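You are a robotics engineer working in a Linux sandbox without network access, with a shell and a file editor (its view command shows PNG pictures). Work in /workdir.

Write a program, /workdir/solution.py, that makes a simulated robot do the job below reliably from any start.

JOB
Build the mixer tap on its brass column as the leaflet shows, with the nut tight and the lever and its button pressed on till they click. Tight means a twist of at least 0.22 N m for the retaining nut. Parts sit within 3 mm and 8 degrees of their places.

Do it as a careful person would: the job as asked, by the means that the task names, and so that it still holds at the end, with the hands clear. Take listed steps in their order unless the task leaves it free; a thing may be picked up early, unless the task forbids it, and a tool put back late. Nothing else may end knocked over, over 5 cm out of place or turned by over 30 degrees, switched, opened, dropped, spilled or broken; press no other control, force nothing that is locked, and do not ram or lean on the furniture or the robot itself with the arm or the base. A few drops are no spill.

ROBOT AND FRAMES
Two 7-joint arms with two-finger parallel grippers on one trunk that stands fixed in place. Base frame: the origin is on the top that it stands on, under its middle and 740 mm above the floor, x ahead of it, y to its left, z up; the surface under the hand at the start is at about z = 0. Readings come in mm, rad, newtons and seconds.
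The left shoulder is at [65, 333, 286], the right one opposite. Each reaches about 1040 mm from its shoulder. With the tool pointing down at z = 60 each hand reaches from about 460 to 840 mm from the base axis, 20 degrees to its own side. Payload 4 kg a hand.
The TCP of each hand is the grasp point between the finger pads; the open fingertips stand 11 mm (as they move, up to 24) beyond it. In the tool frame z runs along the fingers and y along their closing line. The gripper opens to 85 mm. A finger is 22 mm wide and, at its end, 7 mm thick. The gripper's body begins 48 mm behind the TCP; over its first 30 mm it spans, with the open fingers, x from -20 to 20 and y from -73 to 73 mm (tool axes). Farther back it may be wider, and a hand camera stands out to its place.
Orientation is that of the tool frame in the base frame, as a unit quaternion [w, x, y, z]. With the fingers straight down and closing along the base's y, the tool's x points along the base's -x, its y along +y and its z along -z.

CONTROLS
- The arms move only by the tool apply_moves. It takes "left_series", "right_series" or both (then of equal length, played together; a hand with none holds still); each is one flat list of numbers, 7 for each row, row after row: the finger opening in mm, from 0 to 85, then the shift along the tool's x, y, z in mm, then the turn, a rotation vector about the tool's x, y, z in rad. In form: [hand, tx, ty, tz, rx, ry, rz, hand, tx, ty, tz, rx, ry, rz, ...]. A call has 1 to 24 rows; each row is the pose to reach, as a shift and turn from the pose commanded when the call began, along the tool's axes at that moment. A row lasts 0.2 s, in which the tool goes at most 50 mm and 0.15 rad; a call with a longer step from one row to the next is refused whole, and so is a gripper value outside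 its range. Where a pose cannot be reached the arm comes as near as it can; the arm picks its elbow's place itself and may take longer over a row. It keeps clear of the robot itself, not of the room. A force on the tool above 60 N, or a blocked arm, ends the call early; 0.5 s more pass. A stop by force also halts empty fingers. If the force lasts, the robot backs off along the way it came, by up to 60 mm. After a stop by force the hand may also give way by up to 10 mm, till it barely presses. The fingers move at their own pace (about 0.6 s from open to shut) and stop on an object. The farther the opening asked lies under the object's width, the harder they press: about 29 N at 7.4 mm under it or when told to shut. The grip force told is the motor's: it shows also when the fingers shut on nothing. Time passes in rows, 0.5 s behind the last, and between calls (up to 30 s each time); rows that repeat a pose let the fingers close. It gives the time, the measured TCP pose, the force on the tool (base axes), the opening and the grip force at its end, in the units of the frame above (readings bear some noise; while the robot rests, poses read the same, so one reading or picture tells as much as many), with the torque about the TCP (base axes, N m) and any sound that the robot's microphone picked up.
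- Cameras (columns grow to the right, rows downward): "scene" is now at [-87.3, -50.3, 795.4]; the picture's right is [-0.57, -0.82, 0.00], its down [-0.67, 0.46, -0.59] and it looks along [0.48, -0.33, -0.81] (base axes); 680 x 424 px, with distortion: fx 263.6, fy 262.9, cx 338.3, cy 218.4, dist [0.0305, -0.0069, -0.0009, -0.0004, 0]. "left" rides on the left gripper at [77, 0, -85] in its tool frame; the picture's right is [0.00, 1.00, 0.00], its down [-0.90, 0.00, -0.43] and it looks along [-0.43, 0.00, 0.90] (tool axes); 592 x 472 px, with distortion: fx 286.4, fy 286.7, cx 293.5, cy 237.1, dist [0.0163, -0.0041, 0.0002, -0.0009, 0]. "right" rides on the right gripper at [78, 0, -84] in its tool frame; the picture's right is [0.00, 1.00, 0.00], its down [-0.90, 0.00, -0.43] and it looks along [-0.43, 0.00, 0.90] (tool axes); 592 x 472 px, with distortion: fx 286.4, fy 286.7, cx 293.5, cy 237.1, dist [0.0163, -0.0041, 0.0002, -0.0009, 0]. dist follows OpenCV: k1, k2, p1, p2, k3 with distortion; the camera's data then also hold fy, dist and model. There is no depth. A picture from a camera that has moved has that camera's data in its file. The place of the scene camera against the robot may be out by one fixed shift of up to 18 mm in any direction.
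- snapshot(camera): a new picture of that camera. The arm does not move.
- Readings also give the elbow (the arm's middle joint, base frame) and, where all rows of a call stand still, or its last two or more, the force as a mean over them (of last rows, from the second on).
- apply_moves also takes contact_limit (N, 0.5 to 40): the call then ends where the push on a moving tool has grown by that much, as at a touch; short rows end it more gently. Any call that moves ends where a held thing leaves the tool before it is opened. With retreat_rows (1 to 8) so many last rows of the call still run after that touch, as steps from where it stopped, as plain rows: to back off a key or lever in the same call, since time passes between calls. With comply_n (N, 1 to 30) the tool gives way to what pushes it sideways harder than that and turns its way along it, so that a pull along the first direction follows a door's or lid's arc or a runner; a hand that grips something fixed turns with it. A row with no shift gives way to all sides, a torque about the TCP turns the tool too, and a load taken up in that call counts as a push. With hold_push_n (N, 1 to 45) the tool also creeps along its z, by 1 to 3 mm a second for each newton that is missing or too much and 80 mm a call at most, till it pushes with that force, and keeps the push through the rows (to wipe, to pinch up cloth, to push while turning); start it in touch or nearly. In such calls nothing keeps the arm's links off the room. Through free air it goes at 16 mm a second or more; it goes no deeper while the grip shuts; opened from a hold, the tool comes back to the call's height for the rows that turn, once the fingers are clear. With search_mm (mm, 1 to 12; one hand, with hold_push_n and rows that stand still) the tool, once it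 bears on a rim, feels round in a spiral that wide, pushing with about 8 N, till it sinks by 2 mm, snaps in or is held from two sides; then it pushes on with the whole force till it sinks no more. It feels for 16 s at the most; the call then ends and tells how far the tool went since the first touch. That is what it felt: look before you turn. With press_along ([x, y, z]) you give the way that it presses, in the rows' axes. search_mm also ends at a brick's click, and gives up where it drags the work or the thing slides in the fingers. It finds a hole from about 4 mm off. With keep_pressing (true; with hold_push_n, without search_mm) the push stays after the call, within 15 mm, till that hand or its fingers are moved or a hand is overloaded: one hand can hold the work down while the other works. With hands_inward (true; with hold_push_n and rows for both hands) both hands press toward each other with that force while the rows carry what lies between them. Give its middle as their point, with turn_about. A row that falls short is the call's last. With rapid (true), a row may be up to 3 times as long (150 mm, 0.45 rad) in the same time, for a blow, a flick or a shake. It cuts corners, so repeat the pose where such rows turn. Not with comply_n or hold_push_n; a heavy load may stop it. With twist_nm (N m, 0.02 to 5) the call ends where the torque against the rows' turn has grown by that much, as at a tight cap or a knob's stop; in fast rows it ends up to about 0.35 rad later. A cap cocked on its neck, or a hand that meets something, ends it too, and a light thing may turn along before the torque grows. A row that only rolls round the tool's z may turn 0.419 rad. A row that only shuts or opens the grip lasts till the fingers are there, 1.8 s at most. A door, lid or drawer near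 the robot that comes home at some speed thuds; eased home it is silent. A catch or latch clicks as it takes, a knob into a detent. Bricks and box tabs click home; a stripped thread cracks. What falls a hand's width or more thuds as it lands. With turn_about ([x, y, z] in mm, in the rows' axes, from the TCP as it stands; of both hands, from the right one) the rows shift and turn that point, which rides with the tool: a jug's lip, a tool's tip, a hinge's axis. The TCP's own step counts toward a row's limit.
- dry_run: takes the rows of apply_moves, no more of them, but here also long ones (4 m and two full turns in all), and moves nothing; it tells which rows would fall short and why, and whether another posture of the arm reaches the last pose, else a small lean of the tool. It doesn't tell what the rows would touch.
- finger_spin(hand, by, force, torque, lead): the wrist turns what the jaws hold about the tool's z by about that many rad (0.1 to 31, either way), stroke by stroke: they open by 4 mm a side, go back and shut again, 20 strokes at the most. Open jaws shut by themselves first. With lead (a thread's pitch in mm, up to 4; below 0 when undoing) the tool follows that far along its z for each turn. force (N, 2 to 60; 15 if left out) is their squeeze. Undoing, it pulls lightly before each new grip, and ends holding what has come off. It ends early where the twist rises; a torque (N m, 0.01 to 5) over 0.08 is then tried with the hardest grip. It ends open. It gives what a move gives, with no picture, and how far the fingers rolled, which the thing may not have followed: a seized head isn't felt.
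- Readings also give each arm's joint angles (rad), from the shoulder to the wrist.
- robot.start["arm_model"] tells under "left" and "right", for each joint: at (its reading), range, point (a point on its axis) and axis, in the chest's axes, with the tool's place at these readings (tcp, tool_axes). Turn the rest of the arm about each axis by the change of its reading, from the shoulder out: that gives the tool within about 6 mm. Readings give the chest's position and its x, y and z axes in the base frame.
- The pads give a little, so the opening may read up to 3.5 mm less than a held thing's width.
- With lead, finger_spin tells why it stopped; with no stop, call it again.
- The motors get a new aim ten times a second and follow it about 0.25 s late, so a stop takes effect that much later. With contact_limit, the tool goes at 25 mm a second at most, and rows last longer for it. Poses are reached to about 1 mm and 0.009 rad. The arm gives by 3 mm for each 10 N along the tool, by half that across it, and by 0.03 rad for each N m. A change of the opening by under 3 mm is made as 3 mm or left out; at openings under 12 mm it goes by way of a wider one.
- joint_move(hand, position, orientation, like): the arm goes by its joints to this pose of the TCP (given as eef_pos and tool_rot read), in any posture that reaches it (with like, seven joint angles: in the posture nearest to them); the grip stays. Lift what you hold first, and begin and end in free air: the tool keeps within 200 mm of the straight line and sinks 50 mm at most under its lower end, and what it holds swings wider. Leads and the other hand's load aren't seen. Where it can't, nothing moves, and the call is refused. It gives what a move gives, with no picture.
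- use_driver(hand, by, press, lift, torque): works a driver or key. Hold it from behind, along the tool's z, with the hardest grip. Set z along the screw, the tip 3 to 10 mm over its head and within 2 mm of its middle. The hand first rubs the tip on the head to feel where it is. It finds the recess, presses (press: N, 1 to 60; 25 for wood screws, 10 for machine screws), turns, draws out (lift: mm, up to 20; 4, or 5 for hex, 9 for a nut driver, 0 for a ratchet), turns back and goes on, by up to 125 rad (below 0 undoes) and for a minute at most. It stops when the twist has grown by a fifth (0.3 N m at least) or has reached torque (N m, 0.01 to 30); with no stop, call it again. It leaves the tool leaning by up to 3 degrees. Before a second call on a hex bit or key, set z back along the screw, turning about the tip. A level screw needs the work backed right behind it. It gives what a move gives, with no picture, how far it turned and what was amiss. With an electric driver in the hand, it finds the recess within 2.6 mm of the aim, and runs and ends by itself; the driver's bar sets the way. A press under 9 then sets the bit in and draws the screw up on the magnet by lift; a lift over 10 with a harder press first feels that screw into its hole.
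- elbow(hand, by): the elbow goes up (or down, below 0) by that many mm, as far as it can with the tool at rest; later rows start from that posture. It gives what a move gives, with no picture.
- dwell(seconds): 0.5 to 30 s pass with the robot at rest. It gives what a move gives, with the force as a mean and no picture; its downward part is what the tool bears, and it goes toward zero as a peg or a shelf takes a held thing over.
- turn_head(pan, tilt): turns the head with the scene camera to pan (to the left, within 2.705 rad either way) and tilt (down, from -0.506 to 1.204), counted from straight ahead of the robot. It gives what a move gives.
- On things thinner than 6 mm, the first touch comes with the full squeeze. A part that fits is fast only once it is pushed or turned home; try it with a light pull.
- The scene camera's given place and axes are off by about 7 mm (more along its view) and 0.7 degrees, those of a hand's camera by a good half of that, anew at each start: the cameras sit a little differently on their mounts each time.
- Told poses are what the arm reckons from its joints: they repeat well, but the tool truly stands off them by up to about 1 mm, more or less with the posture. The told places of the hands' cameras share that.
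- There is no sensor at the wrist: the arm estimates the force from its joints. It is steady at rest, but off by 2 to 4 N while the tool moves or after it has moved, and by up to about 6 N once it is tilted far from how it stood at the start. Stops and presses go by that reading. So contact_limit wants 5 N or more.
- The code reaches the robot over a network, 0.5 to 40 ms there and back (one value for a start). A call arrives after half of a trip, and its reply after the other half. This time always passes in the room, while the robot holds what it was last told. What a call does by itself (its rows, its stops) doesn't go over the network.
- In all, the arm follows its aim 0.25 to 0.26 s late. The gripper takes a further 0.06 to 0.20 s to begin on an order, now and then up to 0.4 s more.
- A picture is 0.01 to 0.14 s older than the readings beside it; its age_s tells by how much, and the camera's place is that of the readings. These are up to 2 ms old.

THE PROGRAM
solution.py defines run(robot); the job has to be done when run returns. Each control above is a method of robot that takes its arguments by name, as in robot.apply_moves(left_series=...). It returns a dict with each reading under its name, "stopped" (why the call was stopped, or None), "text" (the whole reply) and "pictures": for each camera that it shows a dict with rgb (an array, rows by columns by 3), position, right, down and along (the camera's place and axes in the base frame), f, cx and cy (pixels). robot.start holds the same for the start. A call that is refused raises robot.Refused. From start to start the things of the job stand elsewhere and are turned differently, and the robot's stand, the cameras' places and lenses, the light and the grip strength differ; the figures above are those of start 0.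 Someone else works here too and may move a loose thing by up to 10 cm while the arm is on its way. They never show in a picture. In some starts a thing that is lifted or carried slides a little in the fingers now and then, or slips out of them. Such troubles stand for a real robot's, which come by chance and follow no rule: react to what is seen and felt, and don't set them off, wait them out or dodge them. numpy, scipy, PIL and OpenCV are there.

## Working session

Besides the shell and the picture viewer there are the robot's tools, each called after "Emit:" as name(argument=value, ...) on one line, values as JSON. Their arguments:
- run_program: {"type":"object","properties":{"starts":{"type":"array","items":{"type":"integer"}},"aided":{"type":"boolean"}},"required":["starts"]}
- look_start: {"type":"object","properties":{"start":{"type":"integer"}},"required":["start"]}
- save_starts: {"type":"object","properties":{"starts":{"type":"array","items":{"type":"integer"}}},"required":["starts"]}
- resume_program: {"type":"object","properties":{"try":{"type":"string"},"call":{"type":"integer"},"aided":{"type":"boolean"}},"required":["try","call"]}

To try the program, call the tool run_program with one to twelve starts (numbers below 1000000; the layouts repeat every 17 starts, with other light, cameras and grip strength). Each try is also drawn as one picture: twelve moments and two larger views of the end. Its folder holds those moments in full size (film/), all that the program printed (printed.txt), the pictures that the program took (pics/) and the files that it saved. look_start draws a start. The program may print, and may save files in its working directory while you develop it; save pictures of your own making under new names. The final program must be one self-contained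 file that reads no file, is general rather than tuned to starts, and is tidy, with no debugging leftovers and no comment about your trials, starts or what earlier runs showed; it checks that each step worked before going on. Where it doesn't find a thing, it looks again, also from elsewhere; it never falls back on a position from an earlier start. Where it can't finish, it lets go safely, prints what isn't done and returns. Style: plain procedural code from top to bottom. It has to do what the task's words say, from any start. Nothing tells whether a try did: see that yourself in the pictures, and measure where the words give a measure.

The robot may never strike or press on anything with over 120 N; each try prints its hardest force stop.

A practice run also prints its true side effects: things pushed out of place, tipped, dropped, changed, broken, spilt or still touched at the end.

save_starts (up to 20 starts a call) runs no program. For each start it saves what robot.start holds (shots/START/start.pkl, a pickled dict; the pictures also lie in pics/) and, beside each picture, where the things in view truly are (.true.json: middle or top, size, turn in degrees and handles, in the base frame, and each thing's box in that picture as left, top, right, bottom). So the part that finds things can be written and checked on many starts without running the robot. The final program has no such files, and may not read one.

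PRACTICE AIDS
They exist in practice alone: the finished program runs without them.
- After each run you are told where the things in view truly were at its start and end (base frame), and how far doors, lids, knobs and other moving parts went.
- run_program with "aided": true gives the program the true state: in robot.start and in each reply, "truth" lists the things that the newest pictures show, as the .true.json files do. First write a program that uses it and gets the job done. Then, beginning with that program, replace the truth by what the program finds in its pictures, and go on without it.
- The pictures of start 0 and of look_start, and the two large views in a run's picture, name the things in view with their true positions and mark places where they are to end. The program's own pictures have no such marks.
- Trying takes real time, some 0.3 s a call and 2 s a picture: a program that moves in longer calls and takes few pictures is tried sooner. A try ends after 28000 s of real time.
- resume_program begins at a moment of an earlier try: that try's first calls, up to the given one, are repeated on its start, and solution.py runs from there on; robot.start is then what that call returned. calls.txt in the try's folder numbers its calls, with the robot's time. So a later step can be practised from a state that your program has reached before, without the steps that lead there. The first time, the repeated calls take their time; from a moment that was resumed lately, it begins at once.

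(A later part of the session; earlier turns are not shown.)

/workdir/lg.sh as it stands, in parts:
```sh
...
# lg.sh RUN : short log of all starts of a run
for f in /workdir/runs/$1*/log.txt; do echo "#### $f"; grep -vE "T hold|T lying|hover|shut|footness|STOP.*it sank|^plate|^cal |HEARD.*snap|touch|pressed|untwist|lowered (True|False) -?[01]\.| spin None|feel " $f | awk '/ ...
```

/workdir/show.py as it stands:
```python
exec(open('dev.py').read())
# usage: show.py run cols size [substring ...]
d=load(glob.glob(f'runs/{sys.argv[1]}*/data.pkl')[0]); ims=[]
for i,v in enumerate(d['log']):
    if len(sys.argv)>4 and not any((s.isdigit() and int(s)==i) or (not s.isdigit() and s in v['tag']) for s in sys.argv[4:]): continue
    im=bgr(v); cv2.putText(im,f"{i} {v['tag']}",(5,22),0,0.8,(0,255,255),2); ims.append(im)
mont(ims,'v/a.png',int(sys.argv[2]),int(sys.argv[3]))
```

```bash
cd /workdir; cat src/i_find.py
```

```text
# ---------------------------------------------------------------- looking round

def in_the_open(eye, points):
    """Which points the eye sees past the robot's posts, the plate, the tap and the leaflet."""
    parts = np.linspace(0.03, 1, 24).reshape((-1,) + (1,) * points.ndim)
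    return gaps(points + parts * (eye - points)).min(axis=0) > 0


def in_frame(tool, points, margin):
    """Which points a hand's camera has in its picture, over the fingers and with this margin, with the tool in this pose."""
    up, aside, along = ((points - tool[0] - tool[1] @ CAMERA_PLACE) @ tool[1] @ turn([0, -CAMERA_TILT, 0])).T
    return (np.abs(aside) < along - margin) & (up < 0.8 * along - margin) & (up > margin - 0.15 * along)


def good_for_looking(hand, tool):
    balls = hand_balls(85)
    return (strain(hand, *tool) < 6 and (balls_at(balls, [tool])[..., 2] - balls[:, 3]).min() > LOOSE_TOP
            and clearance(balls, [tool]) > 20 and posture(hand, *tool) is not None)


def vantages(points, distance, others):
    """Hands and poses from which a camera looks down on these points from about this far, unlike the other views."""
    options, rays = [], [unit(points.mean(axis=0) - camera_pose(view)[0]) for view in others]
    for hand, yaw, lean, row, far in product(state["column"], np.arange(16) * np.pi / 8, (-0.5, -0.3, -0.12, 0, 0.2, 0.45),
                                             (-0.46, -0.33, -0.1), (1, 1.3)):
        axes = down(yaw, lean)
        ray = axes @ turn([0, -CAMERA_TILT - np.arctan(row), 0]) @ UP
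        eye = points.mean(axis=0) * [1, 1, 0] - ray * distance * far
        tool = (eye - axes @ CAMERA_PLACE, axes)
        cost = (6 * np.arccos(-ray[2]) + 0.5 * abs(lean) + 4 * (far - 1) + abs(row + 0.33) + strain(hand, *tool)
                + 0.1 * np.linalg.norm(rotvec(pose(hand)[1].T @ axes)) + 0.3 * state["parked"][hand])
        if cost < 14:
            cost += sum(3 for other in state["poor eyes"] if np.linalg.norm(other - eye) < 60)
            cost += 25 * (1 - in_the_open(eye, points).mean()) + 10 * (1 - in_frame(tool, points, 22).mean())
            options.append((cost + sum(11 * max(1.1 - np.arccos(min(ray @ other, 1)), 0) for other in rays), hand, tool))
    return ((hand, tool) for _, hand, tool in sorted(options, key=lambda option: option[0]) if good_for_looking(hand, tool))


def look_from(hand, tool):
    """A picture from this pose, or None if the arm cannot get there."""
    try:
        if abs(joints(hand)[2]) > 1.3:
            park(hand)
        travel(hand, *tool, 85)
    except Trouble as trouble:
        print("Looking from elsewhere, since %s." % trouble)
        return None
    return look(hand)


def look_at(points, distance, others=()):
    """A picture of these points from a hand's camera, or None if no arm can give one."""
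    for hand, tool in islice(vantages(points, distance, others), 5):
        view = look_from(hand, tool)
        if view:
            return view
    return None


def bench_area():
    return (-80, state["plate"][0] + 240), (state["plate"][1] - 580, state["plate"][1] + 600)


def survey(height):
    """Takes new pictures with the hands at this height, till all of the bench has been seen from well above."""
    points = ground(*bench_area(), 30, 10).reshape(-1, 3)
    points = points[gaps(points) > 15]
    options = []
    for hand, azimuth, radius, roll, lean in product(state["column"], np.linspace(-1.4, 1.4, 9), (220, 320, 420),
                                                     (-2.1, -1, 0, 1, 2.1), (-0.3, 0, 0.3)):
        tool = (shoulder(hand) * [1, 1, 0] + radius * heading(azimuth) + height * UP, down(azimuth + roll, lean))
        if strain(hand, *tool) < 1.5 and good_for_looking(hand, tool):
            eye = tool[0] + tool[1] @ CAMERA_PLACE
            steep = np.clip(2.2 - 1.6 * np.linalg.norm((points - eye)[:, :2], axis=1) / eye[2], 0, 1)
            options.append((hand, azimuth, tool, in_frame(tool, points, 50) * steep * in_the_open(eye, points)))
    seen, chosen = np.zeros(len(points)), []
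    while options:
        best = max(options, key=lambda option: np.maximum(option[3] - seen, 0).sum())
        if np.maximum(best[3] - seen, 0).sum() < 8:
            break
        seen = np.maximum(seen, best[3])
        chosen.append(best)
    views = [look_from(hand, tool) for hand, _, tool, _ in sorted(chosen, key=lambda option: option[:2])]
    state["views"], state["doubts"] = [view for view in views if view], []
    state.setdefault("first views", state["views"][:])


def bare(view):
    """Per pixel, 0 or 1: whether it shows the bench itself."""
    if "bare" not in view:
        red, blue = colours(view)[..., 1], colours(view)[..., 2]
        mask = (red > -0.2) & (red < 0.09) & (blue > -0.35) & (blue < 0.12)
        view["bare"] = cv2.erode(cv2.medianBlur(mask.astype(np.uint8), 3), np.ones((3, 3), np.uint8))
    return view["bare"]


def seen_empty(views, points):
    """Which points some view sees the bench through."""
    return np.any([in_sight(view, points) & (sample(bare(view), project(view, points)) > 0.5) for view in views], axis=0)


def find_leaflet(views):
    """The block of the leaflet that stands behind the plate."""
    best = (-np.inf, None)
    local = ground((30, 280), (-420, 420), 4, 0)
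    for yaw in bearing(-state["front"][:, 0]) + np.arange(-0.2, 0.21, 0.025):
        points = state["plate"] + local @ turn(yaw * UP).T
        filled = 1 - seen_empty(views, points).astype(np.float32)
        wide, short = cv2.blur(filled, (105, 5)), cv2.blur(filled, (9, 5))
        score = shifted(wide, 12, 0, 4) - shifted(wide, -12, 0, 4)
        score -= (shifted(short, 12, 235, 4) + shifted(short, 12, -235, 4)) / 4
        score[:7], score[-6:], score[:, :65], score[:, -65:] = -1, -1, -1, -1
        if score.max() > best[0]:
            best = (score.max(), leaflet_block(points[np.unravel_index(score.argmax(), score.shape)], yaw, 215))
    return best[1]


def clutter(views, middle, own=(), pitch=3):
    """A function that tells how far balls within 50 pitches of a place are from whatever lies there, but for own balls."""
    levels = np.arange(3, LOOSE_TOP, 7)
    points = middle * [1, 1, 0] + pitch * ground((-50, 50), (-50, 50), 1, 0)
    others = np.ones(points.shape[:2], bool)
    for ball in own:
        others &= np.linalg.norm(points[..., :2] - ball[:2], axis=-1) > ball[3] + 4
    filled = np.array([others & ~seen_empty(views, points + level * UP) for level in levels])
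    filled = np.logical_or.accumulate(filled[::-1])[::-1]
    room = pitch * np.minimum([cv2.distanceTransform(1 - layer.astype(np.uint8), cv2.DIST_L2, 5) for layer in filled], 99)

    def gap(middles, radii):
        cell = np.clip(np.round((middles[..., :2] - points[0, 0, :2]) / pitch).astype(int), 0, 99)
        level = np.round((middles[..., 2] - 0.7 * radii - 6) / 7).astype(int)
        found = room[np.clip(level, 0, len(levels) - 1), cell[..., 0], cell[..., 1]] - radii
        return np.where(level < len(levels), np.minimum(found, 99), 99)

    return gap


# ---------------------------------------------------------------- finding a part

def faces(name):
    """The round faces by which a part shows on the bench, each with the ways in which it may then lie."""
    if name != "spout":
        return [(PARTS[name]["face"], [(np.zeros(3), np.eye(3))])]
    tipped = turn([0, SPOUT_TIP, 0])
    sides = [turn([0, 0.12, 0]) @ turn([side * 1.42, 0, 0]) for side in (1, -1)]
    return [((22.7, 27.3, 48), [(UP * z - tipped @ (42 * UP), tipped) for z in (47, 52)]),
            ((0, 25, 33), [(UP * 29 - axes @ (21 * UP), axes) for axes in sides])]


def pointing(name, view, position, axes):
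    """How well the view shows the part's tube, handle or lug where this pose has it."""
    if name == "cartridge":
        points = np.array([[radius * heading(angle) + 29 * UP for radius in (19, 20, 21)] for angle in (-0.06, 0.06, -0.36, 0.36)])
        eye = axes.T @ (camera_pose(view)[0] - position)
        if any(behind(points[:2, 2], eye, *body).any() for body in ((17.5, 0, 36), (13, 0, 47), (7, 0, 70))):
            return 0.0
        grey = sample(likeness(view, GREY), project(view, position + points @ axes.T))
        return float(grey[:2].mean(axis=0).max() - grey[2:].mean(axis=1).max())
    inside = np.linspace(*(TUBE if name == "spout" else HANDLE), 12)
    across = axes.T @ unit(np.cross(UP, axes @ (inside[-1] - inside[0])))
    values = []
    for points in (inside, np.vstack([inside + 18 * across, inside - 18 * across])):
        points = position + points @ axes.T
        values.append(sample(likeness(view, GREY), project(view, points))[in_sight(view, points)])
    if len(values[0]) < 6 or not len(values[1]):
        return 0.0
    return float((values[0].mean() + np.percentile(values[0], 15)) / 2 - values[1].mean())


def measure(name, views, position, axes, freedom, reaches=(6, 4, 2), frame=np.eye(3)):
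    """Fits a part's pose; freedom is how far it may shift and turn along the frame's axes. Adds the share met."""
    def placed(numbers, view):
        return position + frame @ numbers[:3], turn(frame @ numbers[3:]) @ axes, None

    numbers, met = fit(views, lambda eye: outline_of(name, eye), placed, np.zeros(6), reaches, freedom)
    return (*placed(numbers, None)[:2], met)


def lying_freedom(name):
    if name == "spout":
        return [30, 30, 2, 0.02, 0.02, 0.3]
    return [30, 30, 0.1, 1e-4, 1e-4, 0.3 if name in KEYED else 1e-4]


def sightings(name, view, x_range, y_range):
    """Score, position and axes for each place in this view that looks like the part."""
    found = []
    for face, lies in faces(name):
        for score, place in spot(view, PARTS[name]["tint"], face, x_range, y_range):
            if gaps(place + (PLATE_TOP + 12) * UP) < 8 or not in_the_open(camera_pose(view)[0], place + 45 * UP):
                continue
            if name == "cartridge":
                place = fit([view], lambda eye: outline_of(name, eye, False), lambda numbers, _: (numbers, np.eye(3), None),
                            place, (12, 8, 5, 3), [30, 30, 0.01])[0]
            fits = []
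            for shift, axes in lies:
                poses = [(place + turn(yaw * UP) @ shift, turn(yaw * UP) @ axes)
                         for yaw in np.arange(120 if name in KEYED else 1) * np.pi / 60]
                marks = [pointing(name, view, *each) if name in KEYED else score for each in poses]
                reaches = (8, 5, 3, 2) if name == "spout" else (5, 3, 2)
                position, axes, met = measure(name, [view], *poses[np.argmax(marks)], lying_freedom(name), reaches)
                fits.append((np.sqrt(score * max(*marks, 0.1)) * met, position, axes))
            found.append(max(fits, key=lambda each: each[0]))
    return sorted(found, key=lambda each: -each[0])


def leads(name, views):
    """Where these views show the part, the likeliest first, but for places that have been ruled out."""
    found = []
    for view in views:
        if name not in view:
            view[name] = sightings(name, view, *bench_area())
        found += [each for each in view[name] if each[0] > 0.1 and not ruled_out(name, each[1])]
    return sorted(found, key=lambda each: -each[0])


def doubt(name, position, weight=1.0):
    """Notes that the part (with None: any part) does not seem to lie here; doubts that add up to 1 rule the place out."""
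    state["doubts"].append((name, position, weight))


def ruled_out(name, position):
    return sum(weight for other, place, weight in state["doubts"]
               if other in (name, None) and np.hypot(*(position - place)[:2]) < 22) >= 1


def landmarks(name, frame):
    """Points of a part in this pose that a camera has to see to measure it."""
    _, outer, height = PARTS[name]["face"]
    points = [(outer + 5) * heading(angle) + height * UP for angle in np.arange(12) * np.pi / 6] + [height * UP]
    if name in ("spout", "lever"):
        points += list(np.linspace(*(TUBE if name == "spout" else HANDLE), 8))
    if name == "spout":
        points += [(172, 0, 45), (161, 0, 28), (0, 0, 0)]
    return frame[0] + np.array(points) @ frame[1].T


def inspect(name, position, axes):
    """Looks straight down at a place. Gives the pose of the part that lies there and the view, or None."""
    for _ in range(3):
        view = look_at(landmarks(name, (position, axes)), 310 if name == "spout" else 210)
        if view is None:
            return None
        tag('inspect', name) #DBG
        state["views"].append(view)
        found = sightings(name, view, *[(middle - 160, middle + 160) for middle in position[:2]])
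        found = [each for each in found if each[0] > (0.15 if name == "spout" else 0.25) and not ruled_out(name, each[1])]
        dbg(' inspect', name, np.round(position), [f'{s:.2f} {np.round(p[:2])}' for s, p, _ in found]) #DBG
        if not found:
            state["poor eyes"].append(camera_pose(view)[0])
            return None
        _, place, axes = max(found, key=lambda each: each[0] - np.linalg.norm(each[1] - position) / 400)
        if np.hypot(*(place - position)[:2]) < 20:
            return (place, axes), view
        position = place
    return None


def band_width(view, middle):
    """How wide the light band of a ring looks, whose top face has its middle here."""
    radii = np.arange(17, 34, 0.25)
    spokes = middle + np.array([np.outer(radii, heading(angle)) for angle in np.arange(48) * np.pi / 24])
    slope = np.gradient(sample(shades(view), project(view, spokes))[..., :4] @ unit(LIGHTER), axis=1)
    widths = radii[slope.argmin(axis=1)] - radii[slope.argmax(axis=1)]
    return np.where(in_sight(view, spokes).all(axis=1), widths, 5.8).mean()


def footness(views, position):
    """Above zero for the foot ring, which is tall and narrow and mirrors the bench, and below it for a matt glide ring."""
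    rims = np.vstack([circle(22.6, 0, DARKER), circle(28, 0, LIGHTER)])
    middle, _ = fit(views, lambda eye: rims, lambda numbers, view: (numbers, np.eye(3), None), position + 9.3 * UP, (6, 3, 2))
    toward = bearing(camera_pose(views[-1])[0] - middle)
    wall = [middle - 22.6 * heading(toward + angle) - 4 * UP for angle in np.linspace(-0.7, 0.7, 15)]
    redness = np.median(sample(colours(views[-1]), project(views[-1], wall))[:, 1])
    signs = [middle[2] - 9.7, (0.01 - redness) / 0.05] + [(5.82 - band_width(view, middle)) / 0.3 for view in views]
    dbg(' footness', np.round(signs, 1), round(np.clip(signs, -2, 2).sum(), 1)) #DBG
    return float(np.clip(signs, -2, 2).sum())
```

```bash
cd /workdir; export OMP_NUM_THREADS=1; python show.py 040_start1006 4 480 73 74 75 76 77 78 79 80 81 82 83 84
```

```text
(no output)
```

View /workdir/v/a.png

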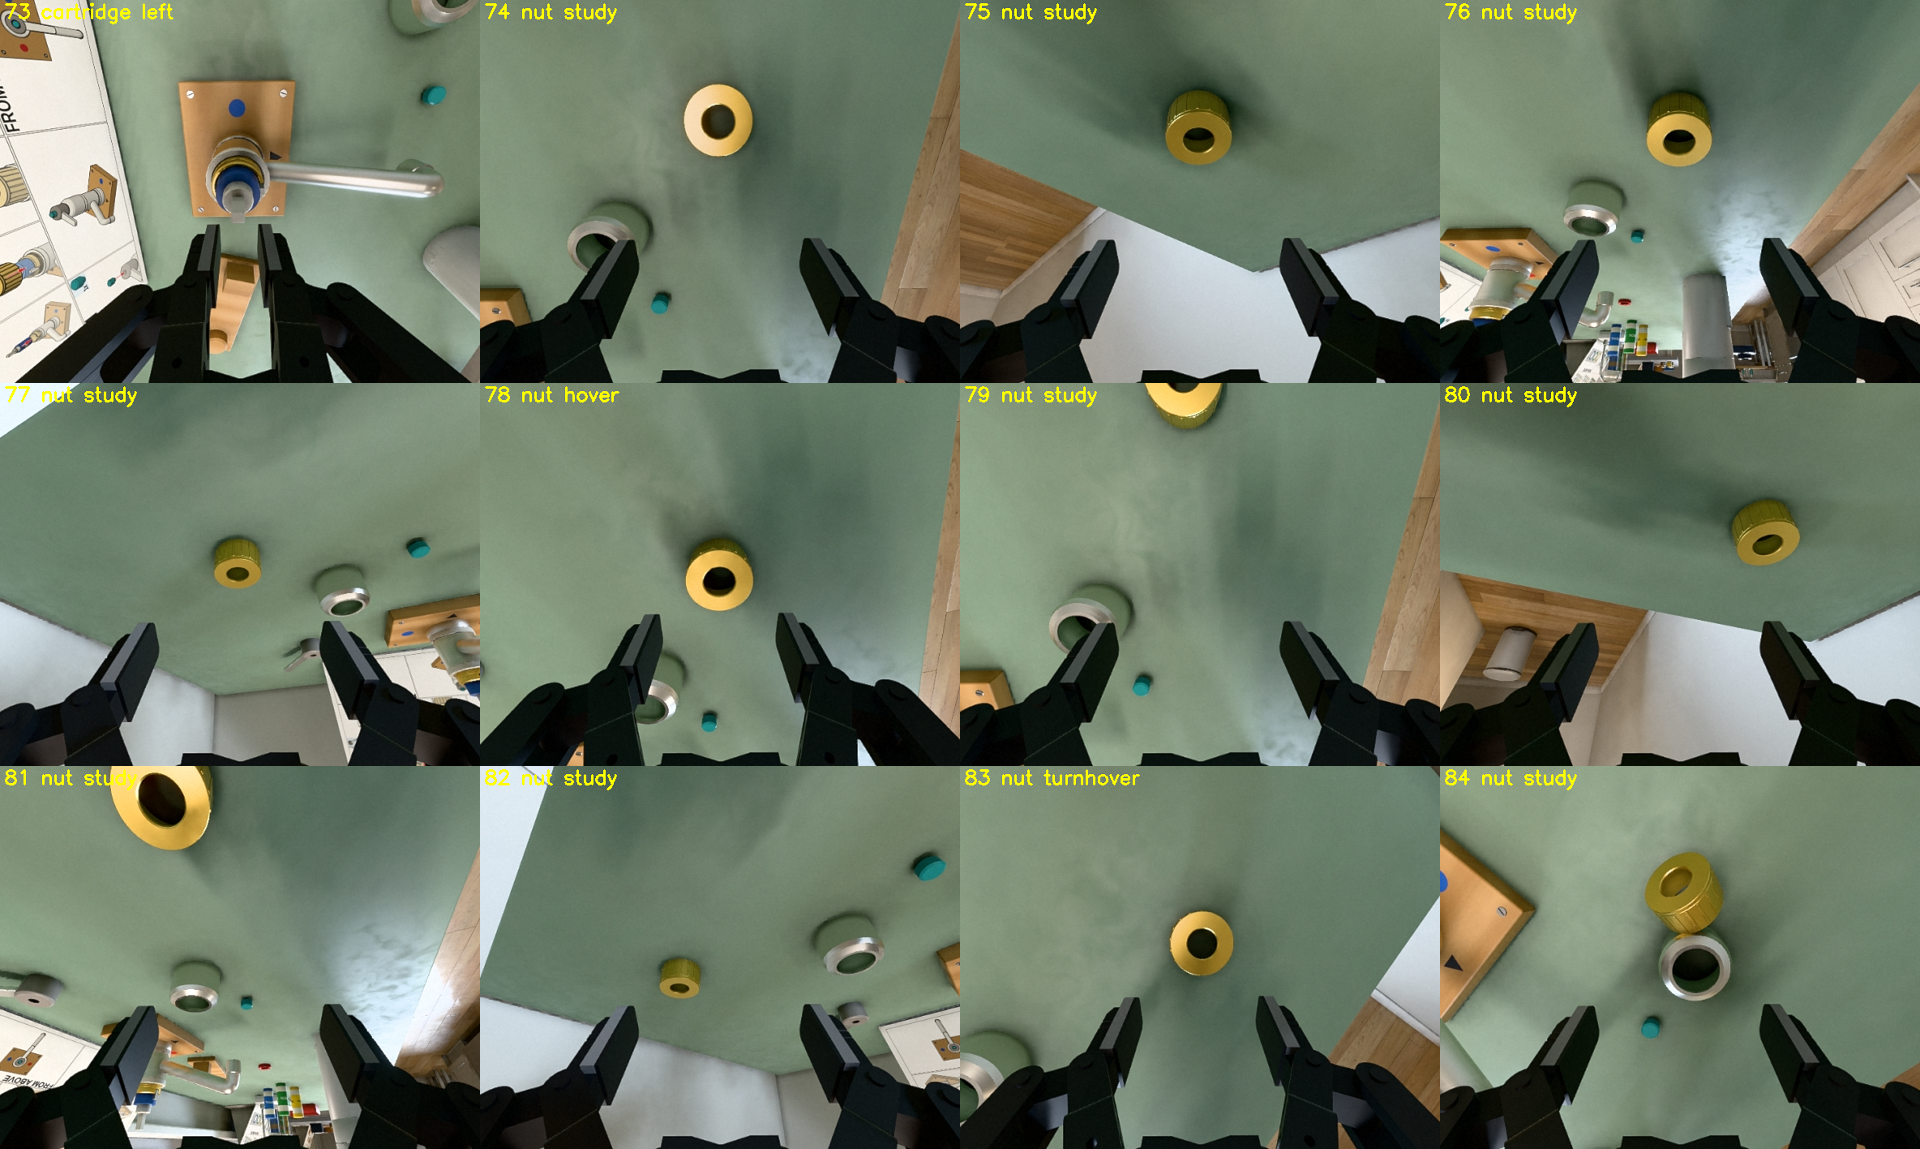

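```bash
cd /workdir; cp -r src src_bak_1340; cat ed.py; for f in runs/0[2-4]*/log.txt; do grep -E "^ spin" $f | sed 's/the twist at the wrist rose to the torque asked for/T/' | awk -v f=$f '{s+=$3; z=$5; n++} END{if(n) printf "%s n=%d rolled=%.1f z=%s\n", f, n, s, z}'; done | awk '{print $2,$3,$4}' | sort | uniq -c | sort -k3 | awk '{printf "%s | ", $0} END{print ""}'; grep -l "other arm" runs/0[2-4]*/log.txt; grep -h "fall short" runs/0[3-4]*/log.txt | sed -E 's/.*\(row [0-9]+: ([^;]*);.*/\1/' | sort | uniq -c
```

```text
def sub(f,a,b,n=1):
    f='/workdir/src/'+f if '/' not in f else f
    s=open(f).read(); assert a in s,(f,a); assert n==0 or s.count(a)==n,(f,a,s.count(a)); open(f,'w').write(s.replace(a,b))
def between(f,a,b,new):
    f='/workdir/src/'+f
    s=open(f).read(); i=s.index(a); j=s.index(b,i+1) if b else len(s); open(f,'w').write(s[:i]+new+s[j:])
      1 n=3 rolled=18.5 z=-5.0 |       1 n=3 rolled=18.5 z=-7.5 |       1 n=3 rolled=18.6 z=-4.0 |       2 n=3 rolled=18.7 z=-3.4 |       1 n=3 rolled=18.7 z=-4.2 |       1 n=3 rolled=18.7 z=-4.8 |       1 n=3 rolled=18.7 z=-4.9 |       1 n=3 rolled=18.8 z=-3.2 |       1 n=3 rolled=18.8 z=-3.7 |       1 n=3 rolled=18.8 z=-3.8 |       1 n=3 rolled=18.9 z=-3.1 |       1 n=3 rolled=18.9 z=-3.5 |       2 n=3 rolled=18.9 z=-3.6 |       2 n=3 rolled=18.9 z=-3.7 |       1 n=3 rolled=18.9 z=-3.9 |       1 n=3 rolled=18.9 z=-4.4 |       1 n=3 rolled=18.9 z=-4.6 |       1 n=3 rolled=18.9 z=-4.9 |       1 n=3 rolled=18.9 z=-5.3 |       1 n=3 rolled=18.9 z=-5.8 |       1 n=3 rolled=18.9 z=-6.9 |       1 n=3 rolled=19.0 z=-5.2 |       1 n=3 rolled=19.1 z=-3.2 |       1 n=3 rolled=19.1 z=-3.6 |       1 n=3 rolled=19.1 z=-3.8 |       1 n=3 rolled=19.1 z=-4.3 |       1 n=3 rolled=19.1 z=-5.1 |       1 n=3 rolled=19.2 z=-3.6 |       1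 n=3 rolled=19.2 z=-4.0 |       1 n=3 rolled=19.2 z=-4.2 |       1 n=3 rolled=19.4 z=-4.5 |       1 n=3 rolled=19.5 z=-3.6 |       1 n=3 rolled=19.6 z=-3.4 |       1 n=3 rolled=19.8 z=-3.9 |       1 n=3 rolled=20.4 z=-2.0 |       1 n=4 rolled=26.3 z=-1.8 |       1 n=4 rolled=26.5 z=-3.6 |       1 n=4 rolled=28.8 z=2.0 |       1 n=4 rolled=29.4 z=-1.5 |       1 n=4 rolled=29.4 z=-1.9 | 
runs/039_start301/log.txt
runs/040_start1019/log.txt
      1 joint 1 at its end (1 is at the shoulder)
      3 joint 4 at its end (1 is at the shoulder)
     21 the arm would meet the other arm
```

```bash
cd /workdir; cat src/d_cam.py src/e_fit.py src/f_plate.py; cat dev.py | head -60
```

```text
# ---------------------------------------------------------------- cameras

CAMERA_PLACE, CAMERA_TILT = np.array([77.0, 0.0, -84.6]), 0.445     # of a hand's camera, in the tool frame


def as_view(camera, picture):
    """A picture with all that is needed to measure in it."""
    view = View(camera=camera, rgb=np.asarray(picture["rgb"]), dist=np.array(picture["dist"], float),
                told=(np.array(picture["position"], float),
                      np.column_stack([picture["right"], picture["down"], picture["along"]])),
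                lens=np.array([[picture["f"], 0, picture["cx"]], [0, picture["fy"], picture["cy"]], [0, 0, 1.0]]))
    if camera in HANDS:
        view["tool"], view["width"] = pose(camera), state["reply"][camera + "_width"]
    note(view) #DBG
    return view


def look(camera):
    return as_view(camera, call("snapshot", camera=camera)["pictures"][camera])


def camera_pose(view, mount=None):
    """The told place and axes of the camera, corrected by how it sits on its mount."""
    mount = state["mount"][view["camera"]] if mount is None else mount
    position, axes = view["told"]
    return position - state["offset"][view["camera"]] + axes @ mount[:3], axes @ turn(mount[3:])


def told_offset(views):
    """The steady shift between the told places of a hand's camera and the told poses of its tool."""
    slope = np.vstack([np.hstack([np.eye(3), view["told"][1]]) for view in views] + [0.02 * np.eye(6)])
    shifts = [view["told"][0] - view["tool"][0] - view["tool"][1] @ CAMERA_PLACE for view in views] + [np.zeros(6)]
    return np.linalg.lstsq(slope, np.concatenate(shifts), rcond=None)[0][:3]


def project(view, points, mount=None):
    position, axes = camera_pose(view, mount)
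    local = (np.asarray(points, float) - position) @ axes
    depth = np.maximum(local[..., 2], 1e-3)
    x, y = np.clip(local[..., 0] / depth, -2, 2), np.clip(local[..., 1] / depth, -2, 2)
    k1, k2, p1, p2 = view["dist"][:4]
    r2 = x * x + y * y
    gain = 1 + k1 * r2 + k2 * r2 * r2
    u = x * gain + 2 * p1 * x * y + p2 * (r2 + 2 * x * x)
    v = y * gain + 2 * p2 * x * y + p1 * (r2 + 2 * y * y)
    lens = view["lens"]
    return np.stack([lens[0, 0] * u + lens[0, 2], lens[1, 1] * v + lens[1, 2]], axis=-1)


def on_plane(view, pixels, height):
    """Where the rays through these pixels meet a level plane."""
    position, axes = camera_pose(view)
    flat = cv2.undistortPoints(np.array(pixels, float).reshape(-1, 1, 2), view["lens"], view["dist"])[:, 0]
    rays = np.column_stack([flat, np.ones(len(flat))]) @ axes.T
    return position + rays * ((height - position[2]) / np.minimum(rays[:, 2], -1e-3))[:, None]


def sample(image, pixels):
    """The image's values between its pixels; zero outside it."""
    shape = pixels.shape[:-1]
    flat = pixels.reshape(-1, 2).astype(np.float32)
    padded = np.concatenate([flat, np.zeros((-len(flat) % 512, 2), np.float32)]).reshape(-1, 512, 2)
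    values = cv2.remap(image, padded, None, cv2.INTER_LINEAR)
    return values.reshape((-1,) + image.shape[2:])[:len(flat)].reshape(shape + image.shape[2:])


def in_sight(view, points):
    """Which points lie inside the picture and are not behind the hand's own fingers."""
    position, axes = camera_pose(view)
    pixels = project(view, points)
    rows, columns = view["rgb"].shape[:2]
    u, v = pixels[..., 0], pixels[..., 1]
    inside = (u > 2) & (u < columns - 3) & (v > 2) & (v < rows - 3) & ((points - position) @ axes[:, 2] > 20)
    if view["camera"] in HANDS:
        tcp, tool = view["tool"]
        eye, local = (position - tcp) @ tool, (points - tcp) @ tool
        gap, tip = view["width"] / 2, fingertip(view["width"])
        for x in (12, 0, -12):
            part = (eye[0] - x) / np.maximum(eye[0] - local[..., 0], 1e-3)
            aside, depth = np.abs(eye[1] + part * (local[..., 1] - eye[1])), eye[2] + part * (local[..., 2] - eye[2])
            finger = (aside > gap - 1.5) & (depth < tip + 2) & ((aside < gap + 11) | (depth < tip - 16))
            inside &= ~((part < 1) & (finger | (depth < -30)))
    return inside


def ground(x_range, y_range, pitch, height):
    xs, ys = np.meshgrid(np.arange(*x_range, pitch), np.arange(*y_range, pitch), indexing="ij")
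    return np.stack([xs, ys, np.full(xs.shape, float(height))], axis=-1)


def bench_colour(view, logs):
    """The commonest green on the bench in this view or, if it shows too little, in the camera's last one."""
    points = ground((-60, 560), (-1200, 800), 5, 0).reshape(-1, 3)
    seen = sample(cv2.blur(logs, (3, 3)), project(view, points[in_sight(view, points)]))
    red, blue = seen[:, 1], seen[:, 2]
    seen = seen[(red + blue < -0.16) & (red > -0.5) & (red < 0.15) & (blue > -0.6) & (blue < 0.05)]
    if len(seen) > 400:
        counts, reds, blues = np.histogram2d(seen[:, 1], seen[:, 2], 65, [[-0.5, 0.15], [-0.6, 0.05]])
        i, j = np.unravel_index(cv2.GaussianBlur(counts, (0, 0), 2).argmax(), counts.shape)
        state["bench"][view["camera"]] = np.median(seen[np.hypot(seen[:, 1] - reds[i], seen[:, 2] - blues[j]) < 0.06], axis=0)
    return state["bench"].get(view["camera"], np.float32([4.7, -0.17, -0.23]))


@lru_cache(2)
def colours(view):
    """Per pixel: brightness, redness and blueness, as logarithms against the green of the bench."""
    logs = np.log(cv2.GaussianBlur(view["rgb"].astype(np.float32), (0, 0), 0.7) + 6)
    logs = np.dstack([logs.mean(axis=2), logs[..., 0] - logs[..., 1], logs[..., 2] - logs[..., 1]])
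    if "bench" not in view:
        view["bench"] = bench_colour(view, logs)
    return logs - view["bench"]


def peaks(score, spacing, least):
    """Indices of the local maxima above a least value, the best first."""
    tops = cv2.dilate(score, np.ones((2 * spacing + 1,) * 2, np.uint8))
    found = np.argwhere((score >= tops) & (score > least))
    return [tuple(index) for index in found[np.argsort(-score[tuple(found.T)])]]


# ---------------------------------------------------------------- fitting outlines to pictures
# An outline is an array with a row for each edge point: the point, the edge's direction, and the change of colour
# (in the layers of shades) that is expected across the edge, from its right side to its left.


def edge_rows(points, directions, change):
    points = np.asarray(points, float)
    change = np.pad(unit(change), (0, 5 - len(change)))
    return np.hstack([points, np.broadcast_to(directions, points.shape), np.tile(change, (len(points), 1))])


def circle(radius, height, change, middle=(0, 0), count=48):
    """A level circle; change is the colour inside it less that outside it."""
    angles = np.arange(count) * 2 * np.pi / count
    cos, sin = np.cos(angles), np.sin(angles)
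    points = np.column_stack([middle[0] + radius * cos, middle[1] + radius * sin, np.full(count, height)])
    return edge_rows(points, np.column_stack([-sin, cos, 0 * cos]), change)


def stroke(start, end, change, count=8):
    return edge_rows(np.linspace(start, end, count), unit(np.subtract(end, start)), change)


def flanks(eye, start, end, radius, change, count=8):
    """The two outer edges of a round bar as the eye sees them; change is the bar's colour less that beside it."""
    start, end = np.array(start, float), np.array(end, float)
    along = unit(end - start)
    toward = eye - start - along * ((eye - start) @ along)
    near = min(radius / max(np.linalg.norm(toward), 1e-9), 1.0)
    toward = unit(toward + 1e-9)
    forth, aside = radius * near * toward, radius * np.sqrt(1 - near ** 2) * np.cross(along, toward)
    return np.vstack([stroke(start + forth + aside, end + forth + aside, change, count),
                      stroke(end + forth - aside, start + forth - aside, change, count)])


def drum(eye, radius, low, high, change):
    """The silhouette of a cylinder about the z axis."""
    top, bottom = circle(radius, high, change), circle(radius, low, change)
    top[:, 3:6] *= np.sign(eye[2] - high)
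    bottom[:, 3:6] *= np.sign(eye[2] - low)
    near = top[:, :2] @ eye[:2] > radius ** 2
    rows = [top[near != (eye[2] > high)], bottom[near != (eye[2] < low)]]
    count = int(np.hypot(*eye[:2]) / np.linalg.norm(eye) * (high - low) / 2.5)
    if near.any() and count > 1:
        rows.append(flanks(eye, (0, 0, low), (0, 0, high), radius, change, count))
    return np.vstack(rows)


def behind(points, eye, radius, low, high):
    """Which points an upright cylinder about the z axis hides from the eye."""
    along = eye - points
    rise = np.where(np.abs(along[:, 2]) < 1e-6, 1e-6, along[:, 2])
    enter, leave = np.sort([(low - points[:, 2]) / rise, (high - points[:, 2]) / rise], axis=0)
    enter, leave = np.maximum(enter, 0), np.minimum(leave, 1)
    nearest = -np.sum(points[:, :2] * along[:, :2], axis=1) / np.maximum(np.sum(along[:, :2] ** 2, axis=1), 1e-9)
    gap = np.linalg.norm(points[:, :2] + along[:, :2] * np.clip(nearest, enter, leave)[:, None], axis=1)
    return (leave > enter + 1e-6) & (gap < radius)


@lru_cache(7)
def shades(view):
    """The picture, scaled so that the bench reads 1 in every colour, with two more layers: how grey and how blue it is."""
    _, red, blue = colours(view).transpose(2, 0, 1)
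    grey = np.clip(red / 0.17, 0, 1) * np.clip((blue + 0.2) / 0.15, 0, 1) * np.clip((0.42 - red) / 0.12, 0, 1)
    level, red, blue = view["bench"]
    bench = np.exp(level - (red + blue) / 3 + np.float32([red, 0, blue]))
    layers = np.dstack([(view["rgb"] + np.float32(6)) / bench, 0.5 * grey, 0.5 * likeness(view, BLUE)])
    return cv2.GaussianBlur(layers, (0, 0), 0.8)


def left_of(pixels, ahead):
    """Unit vectors across an edge in the picture, toward its left side."""
    along = ahead - pixels
    along /= np.maximum(np.linalg.norm(along, axis=-1, keepdims=True), 1e-9)
    return np.stack([along[..., 1], -along[..., 0]], axis=-1)


def find_edges(view, pixels, normals, change, reach):
    """For each edge point, the offset along its normal of the best edge within reach, and that edge's strength."""
    offsets = np.arange(-reach - 1.5, reach + 1.6, 0.5)
    profile = sample(shades(view), pixels[:, None] + normals[:, None] * offsets[None, :, None])
    strength = np.maximum(np.sum((profile[:, 4:] - profile[:, :-4]) * change[:, None], axis=-1), 0)
    offsets = offsets[2:-2]
    is_top = (strength[:, 1:-1] >= strength[:, :-2]) & (strength[:, 1:-1] > strength[:, 2:])
    liking = np.sqrt(strength[:, 1:-1]) * is_top * np.exp(-0.5 * (offsets[1:-1] / reach) ** 2)
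    rows, best = np.arange(len(pixels)), liking.argmax(axis=1) + 1
    before, top, after = strength[rows, best - 1], strength[rows, best], strength[rows, best + 1]
    fraction = np.clip(0.5 * (after - before) / np.maximum(2 * top - before - after, 1e-6), -0.5, 0.5)
    return offsets[best] + 0.5 * fraction, top * (liking.max(axis=1) > 0)


def fit(views, outline, placed, guess, reaches, prior=None):
    """Fits numbers so that an outline lies on the edges in the pictures.

    placed(numbers, view) gives the outline's position and axes and the camera's mount; outline(eye) gives the edges
    seen from a place in the outline's own frame. Returns the numbers and the share of edge points that were met.
    """
    numbers = np.array(guess, float)

    def pixels_of(values, view, points):
        position, axes, mount = placed(values, view)
        return project(view, position + points @ axes.T, mount)

    def misses(values):
        parts = [weight * np.sum((pixels_of(values, view, points) - found) * normals, axis=1)
                 for view, points, found, normals, weight in edges]
        return np.concatenate(parts)

    for reach in reaches:
        edges = []
        for view in views:
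            position, axes, mount = placed(numbers, view)
            rows = outline(axes.T @ (camera_pose(view, mount)[0] - position))
            rows = rows[in_sight(view, position + rows[:, :3] @ axes.T)]
            if len(rows):
                pixels = pixels_of(numbers, view, rows[:, :3])
                normals = left_of(pixels, pixels_of(numbers, view, rows[:, :3] + 0.1 * rows[:, 3:6]))
                offsets, strength = find_edges(view, pixels, normals, rows[:, 6:], reach)
                weight = np.clip((strength - 0.04) / 0.12, 0, 1)
                edges.append((view, rows[:, :3], pixels + normals * offsets[:, None], normals, weight))
        if sum(len(edge[1]) for edge in edges) < 12:
            return numbers, 0.0
        for _ in range(4):
            miss = misses(numbers)
            trust = 1 / (1 + (miss / max(0.4, reach / 4)) ** 2)
            slope = np.column_stack([(misses(numbers + 1e-4 * step) - miss) / 1e-4 for step in np.eye(len(numbers))])
            stiffness = 1e-6 + (0 if prior is None else 1 / np.square(prior)) * np.ones(len(numbers))
            numbers -= np.linalg.solve(slope.T @ (trust[:, None] * slope) + np.diag(stiffness),
                                       slope.T @ (trust * miss) + stiffness * (numbers - guess))
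    weight = np.concatenate([edge[4] for edge in edges])
    state['dbg_edges'], state['dbg_miss'] = edges, misses(numbers) #DBG
    return numbers, float(np.mean((np.abs(misses(numbers)) < 0.9 * weight) & (weight > 0.2)))


# ---------------------------------------------------------------- the plate with the column

PLATE_TOP, DOT_SPAN = 20.0, 54.0


def shifted(image, x, y, pitch):
    """A map of the bench, read x and y mm farther on."""
    return np.roll(image, (-round(x / pitch), -round(y / pitch)), (0, 1))


def spot_plate(view):
    """Score (up to 3), middle and yaw of the best red dot, blue dot and dark triangle on wood."""
    points = ground((150, 620), (-1000, 700), 2.5, PLATE_TOP)
    flat = sample(colours(view), project(view, points)) * in_sight(view, points)[..., None]
    inner = cv2.GaussianBlur(flat, (0, 0), 1.5)
    around = np.median([shifted(inner, *(16 * heading(a)[:2]), 2.5) for a in np.arange(10) * np.pi / 5], axis=0)
    spots = inner - around
    on_wood = (around[..., 1] > 0.22) & (around[..., 2] < -0.08)
    wood = ((inner[..., 1] > 0.22) & (inner[..., 2] < -0.08)).astype(np.float32)
    marks = [spots[..., 1] / 0.45, np.minimum(spots[..., 2] / 0.5, -spots[..., 1] / 0.2), -spots[..., 0] / 0.3]
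    marks = [cv2.GaussianBlur(cv2.dilate(np.clip(mark * on_wood, 0, 1), np.ones((3, 3), np.uint8)), (0, 0), 0.7)
             for mark in marks]
    best = (0.0, None, None)
    for yaw in np.radians(np.arange(-180, 180, 3)):
        frame = turn(yaw * UP)[:2, :2]
        score = sum(shifted(mark, *(frame @ at), 2.5)
                    for mark, at in zip(marks, ([0, DOT_SPAN], [0, -DOT_SPAN], [-42, 0])))
        score *= sum(shifted(wood, *(frame @ [x, y]), 2.5) for x in (-28, 28) for y in (-62, -40, 40, 62)) / 8
        if score.max() > best[0]:
            best = (float(score.max()), points[np.unravel_index(score.argmax(), score.shape)], float(yaw))
    return best



def plate_outline(eye):
    """The dots, the triangle and the screws, in the plate's frame."""
    corners = [(-51.45, 0, 0), (-37.56, -7.2, 0), (-37.56, 7.2, 0)]
    rows = [circle(8.75, 0, (0, -1, -0.2), (0, DOT_SPAN), 24), circle(8.75, 0, (-1, -0.3, 0.8), (0, -DOT_SPAN), 24)]
    rows += [stroke(corners[i], corners[i - 2], (-1, -0.6, -0.2))[2:-2] for i in range(3)]
    rows += [circle(3.66, 0.7, (0, 0.4, 1), (x, y), 12) for x in (-48, 48) for y in (-68, 68)]
    rows = np.vstack(rows)
    return rows[~behind(rows[:, :3], eye, 25, 0, 82)]


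def fit_plate(views, middle, yaw, mount):
    """The plate's middle and yaw, the camera's mount, and the share of the marks' edges that were met."""
    def placed(numbers, view):
        return np.array([numbers[0], numbers[1], PLATE_TOP]), turn(numbers[2] * UP), numbers[3:]

    numbers, met = fit(views, plate_outline, placed, [middle[0], middle[1], yaw, *mount],
                       (12, 8, 5, 3, 2), [300, 300, 30, 15, 15, 15, 0.06, 0.06, 0.06])
    return np.array([numbers[0], numbers[1], 0.0]), numbers[2], numbers[3:], met
import pickle,json,glob,time,sys
for f in sorted(glob.glob('/workdir/src/[a-s]_*.py')): exec(compile(open(f).read(),f,'exec'))
from mont import mont
np.set_printoptions(precision=2,suppress=True,linewidth=200)
def fresh():
    state.setdefault('bench',{})
    state.update(mount={c:np.zeros(6) for c in ('left','right','scene')},offset={c:np.zeros(3) for c in ('left','right','scene')})
fresh()
def load(f):
    d=pickle.load(open(f,'rb'))
    d['log']=[View(v,rgb=cv2.imdecode(v['rgb'],1)) for v in d['log']]
    state.update(model=d['model'],chest=d['chest'])
    L=d['log']
    for a,b in zip(L,L[1:]):
        if a.get('truth') is not None and b.get('truth'):
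            a['truth']=a['truth']+[t for t in b['truth'] if t['foot_top_z'][0]<10 and not any(u['name']==t['name'] and (t['name']!='glide ring' or np.linalg.norm(np.subtract(u['centre'],t['centre']))<30) for u in a['truth'])]
    return d
def bgr(v): return np.ascontiguousarray(v['rgb'][:,:,::-1])

RUNS=sorted(glob.glob('/workdir/runs/00[89]_*/data.pkl'),key=lambda f:int(f.split('start')[1].split('/')[0]))
def draw(v,pts,size=400,margin=20,extra=None,box=None):
    px=project(v,pts); 
    if box is None:
        c=(px.max(0)+px.min(0))/2; r=(px.max(0)-px.min(0)).max()/2+margin
    else: c,r=box
    k=size/(2*r); M=np.array([[k,0,size/2-k*c[0]],[0,k,size/2-k*c[1]]])
    im=cv2.warpAffine(np.clip(shades(v)[:,:,2::-1]*[100,120,100],0,255).astype(np.uint8),M,(size,size),flags=cv2.INTER_CUBIC)
    for p in px@M[:,:2].T+M[:,2]: cv2.circle(im,(int(p[0]*8),int(p[1]*8)),8,(255,0,255),-1,cv2.LINE_AA,3)
    if extra is not None:
        for p in extra@M[:,:2].T+M[:,2]: cv2.circle(im,(int(p[0]*8),int(p[1]*8)),8,(0,255,255),-1,cv2.LINE_AA,3)
    return im
from scipy.optimize import least_squares
def geofit(views,outline,placed,guess,reaches,prior):
    """outline(x,eye)->(rows,visible); everything may depend on x"""
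    x=np.array(guess,float); guess=x.copy(); prior=np.array(prior,float)
    for reach in reaches:
        E=[]
        for v in views:
            p,A,m=placed(x,v); eye=A.T@(camera_pose(v,m)[0]-p)
            rows,vis=outline(x,eye); vis=vis&in_sight(v,p+rows[:,:3]@A.T)
            if not vis.any(): continue
            r=rows[vis]; px=project(v,p+r[:,:3]@A.T,m); n=left_of(px,project(v,p+(r[:,:3]+0.1*r[:,3:6])@A.T,m))
            o,s=find_edges(v,px,n,r[:,6:],reach); E.append((v,eye,vis,px+n*o[:,None],n,np.clip((s-0.04)/0.12,0,1)))
        def res(x):
            out=[]
            for v,eye,vis,f,n,w in E:
                p,A,m=placed(x,v); r=outline(x,eye)[0][vis]
                out.append(w*np.sum((project(v,p+r[:,:3]@A.T,m)-f)*n,1))
            return np.concatenate(out+[(x-guess)/prior*0.3])
        s=least_squares(res,x,loss='cauchy',f_scale=max(0.4,reach/4),x_scale=prior,max_nfev=12); x=s.x
    r=s.fun[:-len(x)]
    return x,float(np.median(np.abs(r))),E

import os
CAL=pickle.load(open('/workdir/cal.pkl','rb'))
_cache={}
def layout(i):
    if i not in _cache: _cache[i]=load(RUNS[i])
    d=_cache[i]; fresh(); state['bench']={}; state.update(model=d['model'],chest=d['chest'])
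    state['column']={}
```

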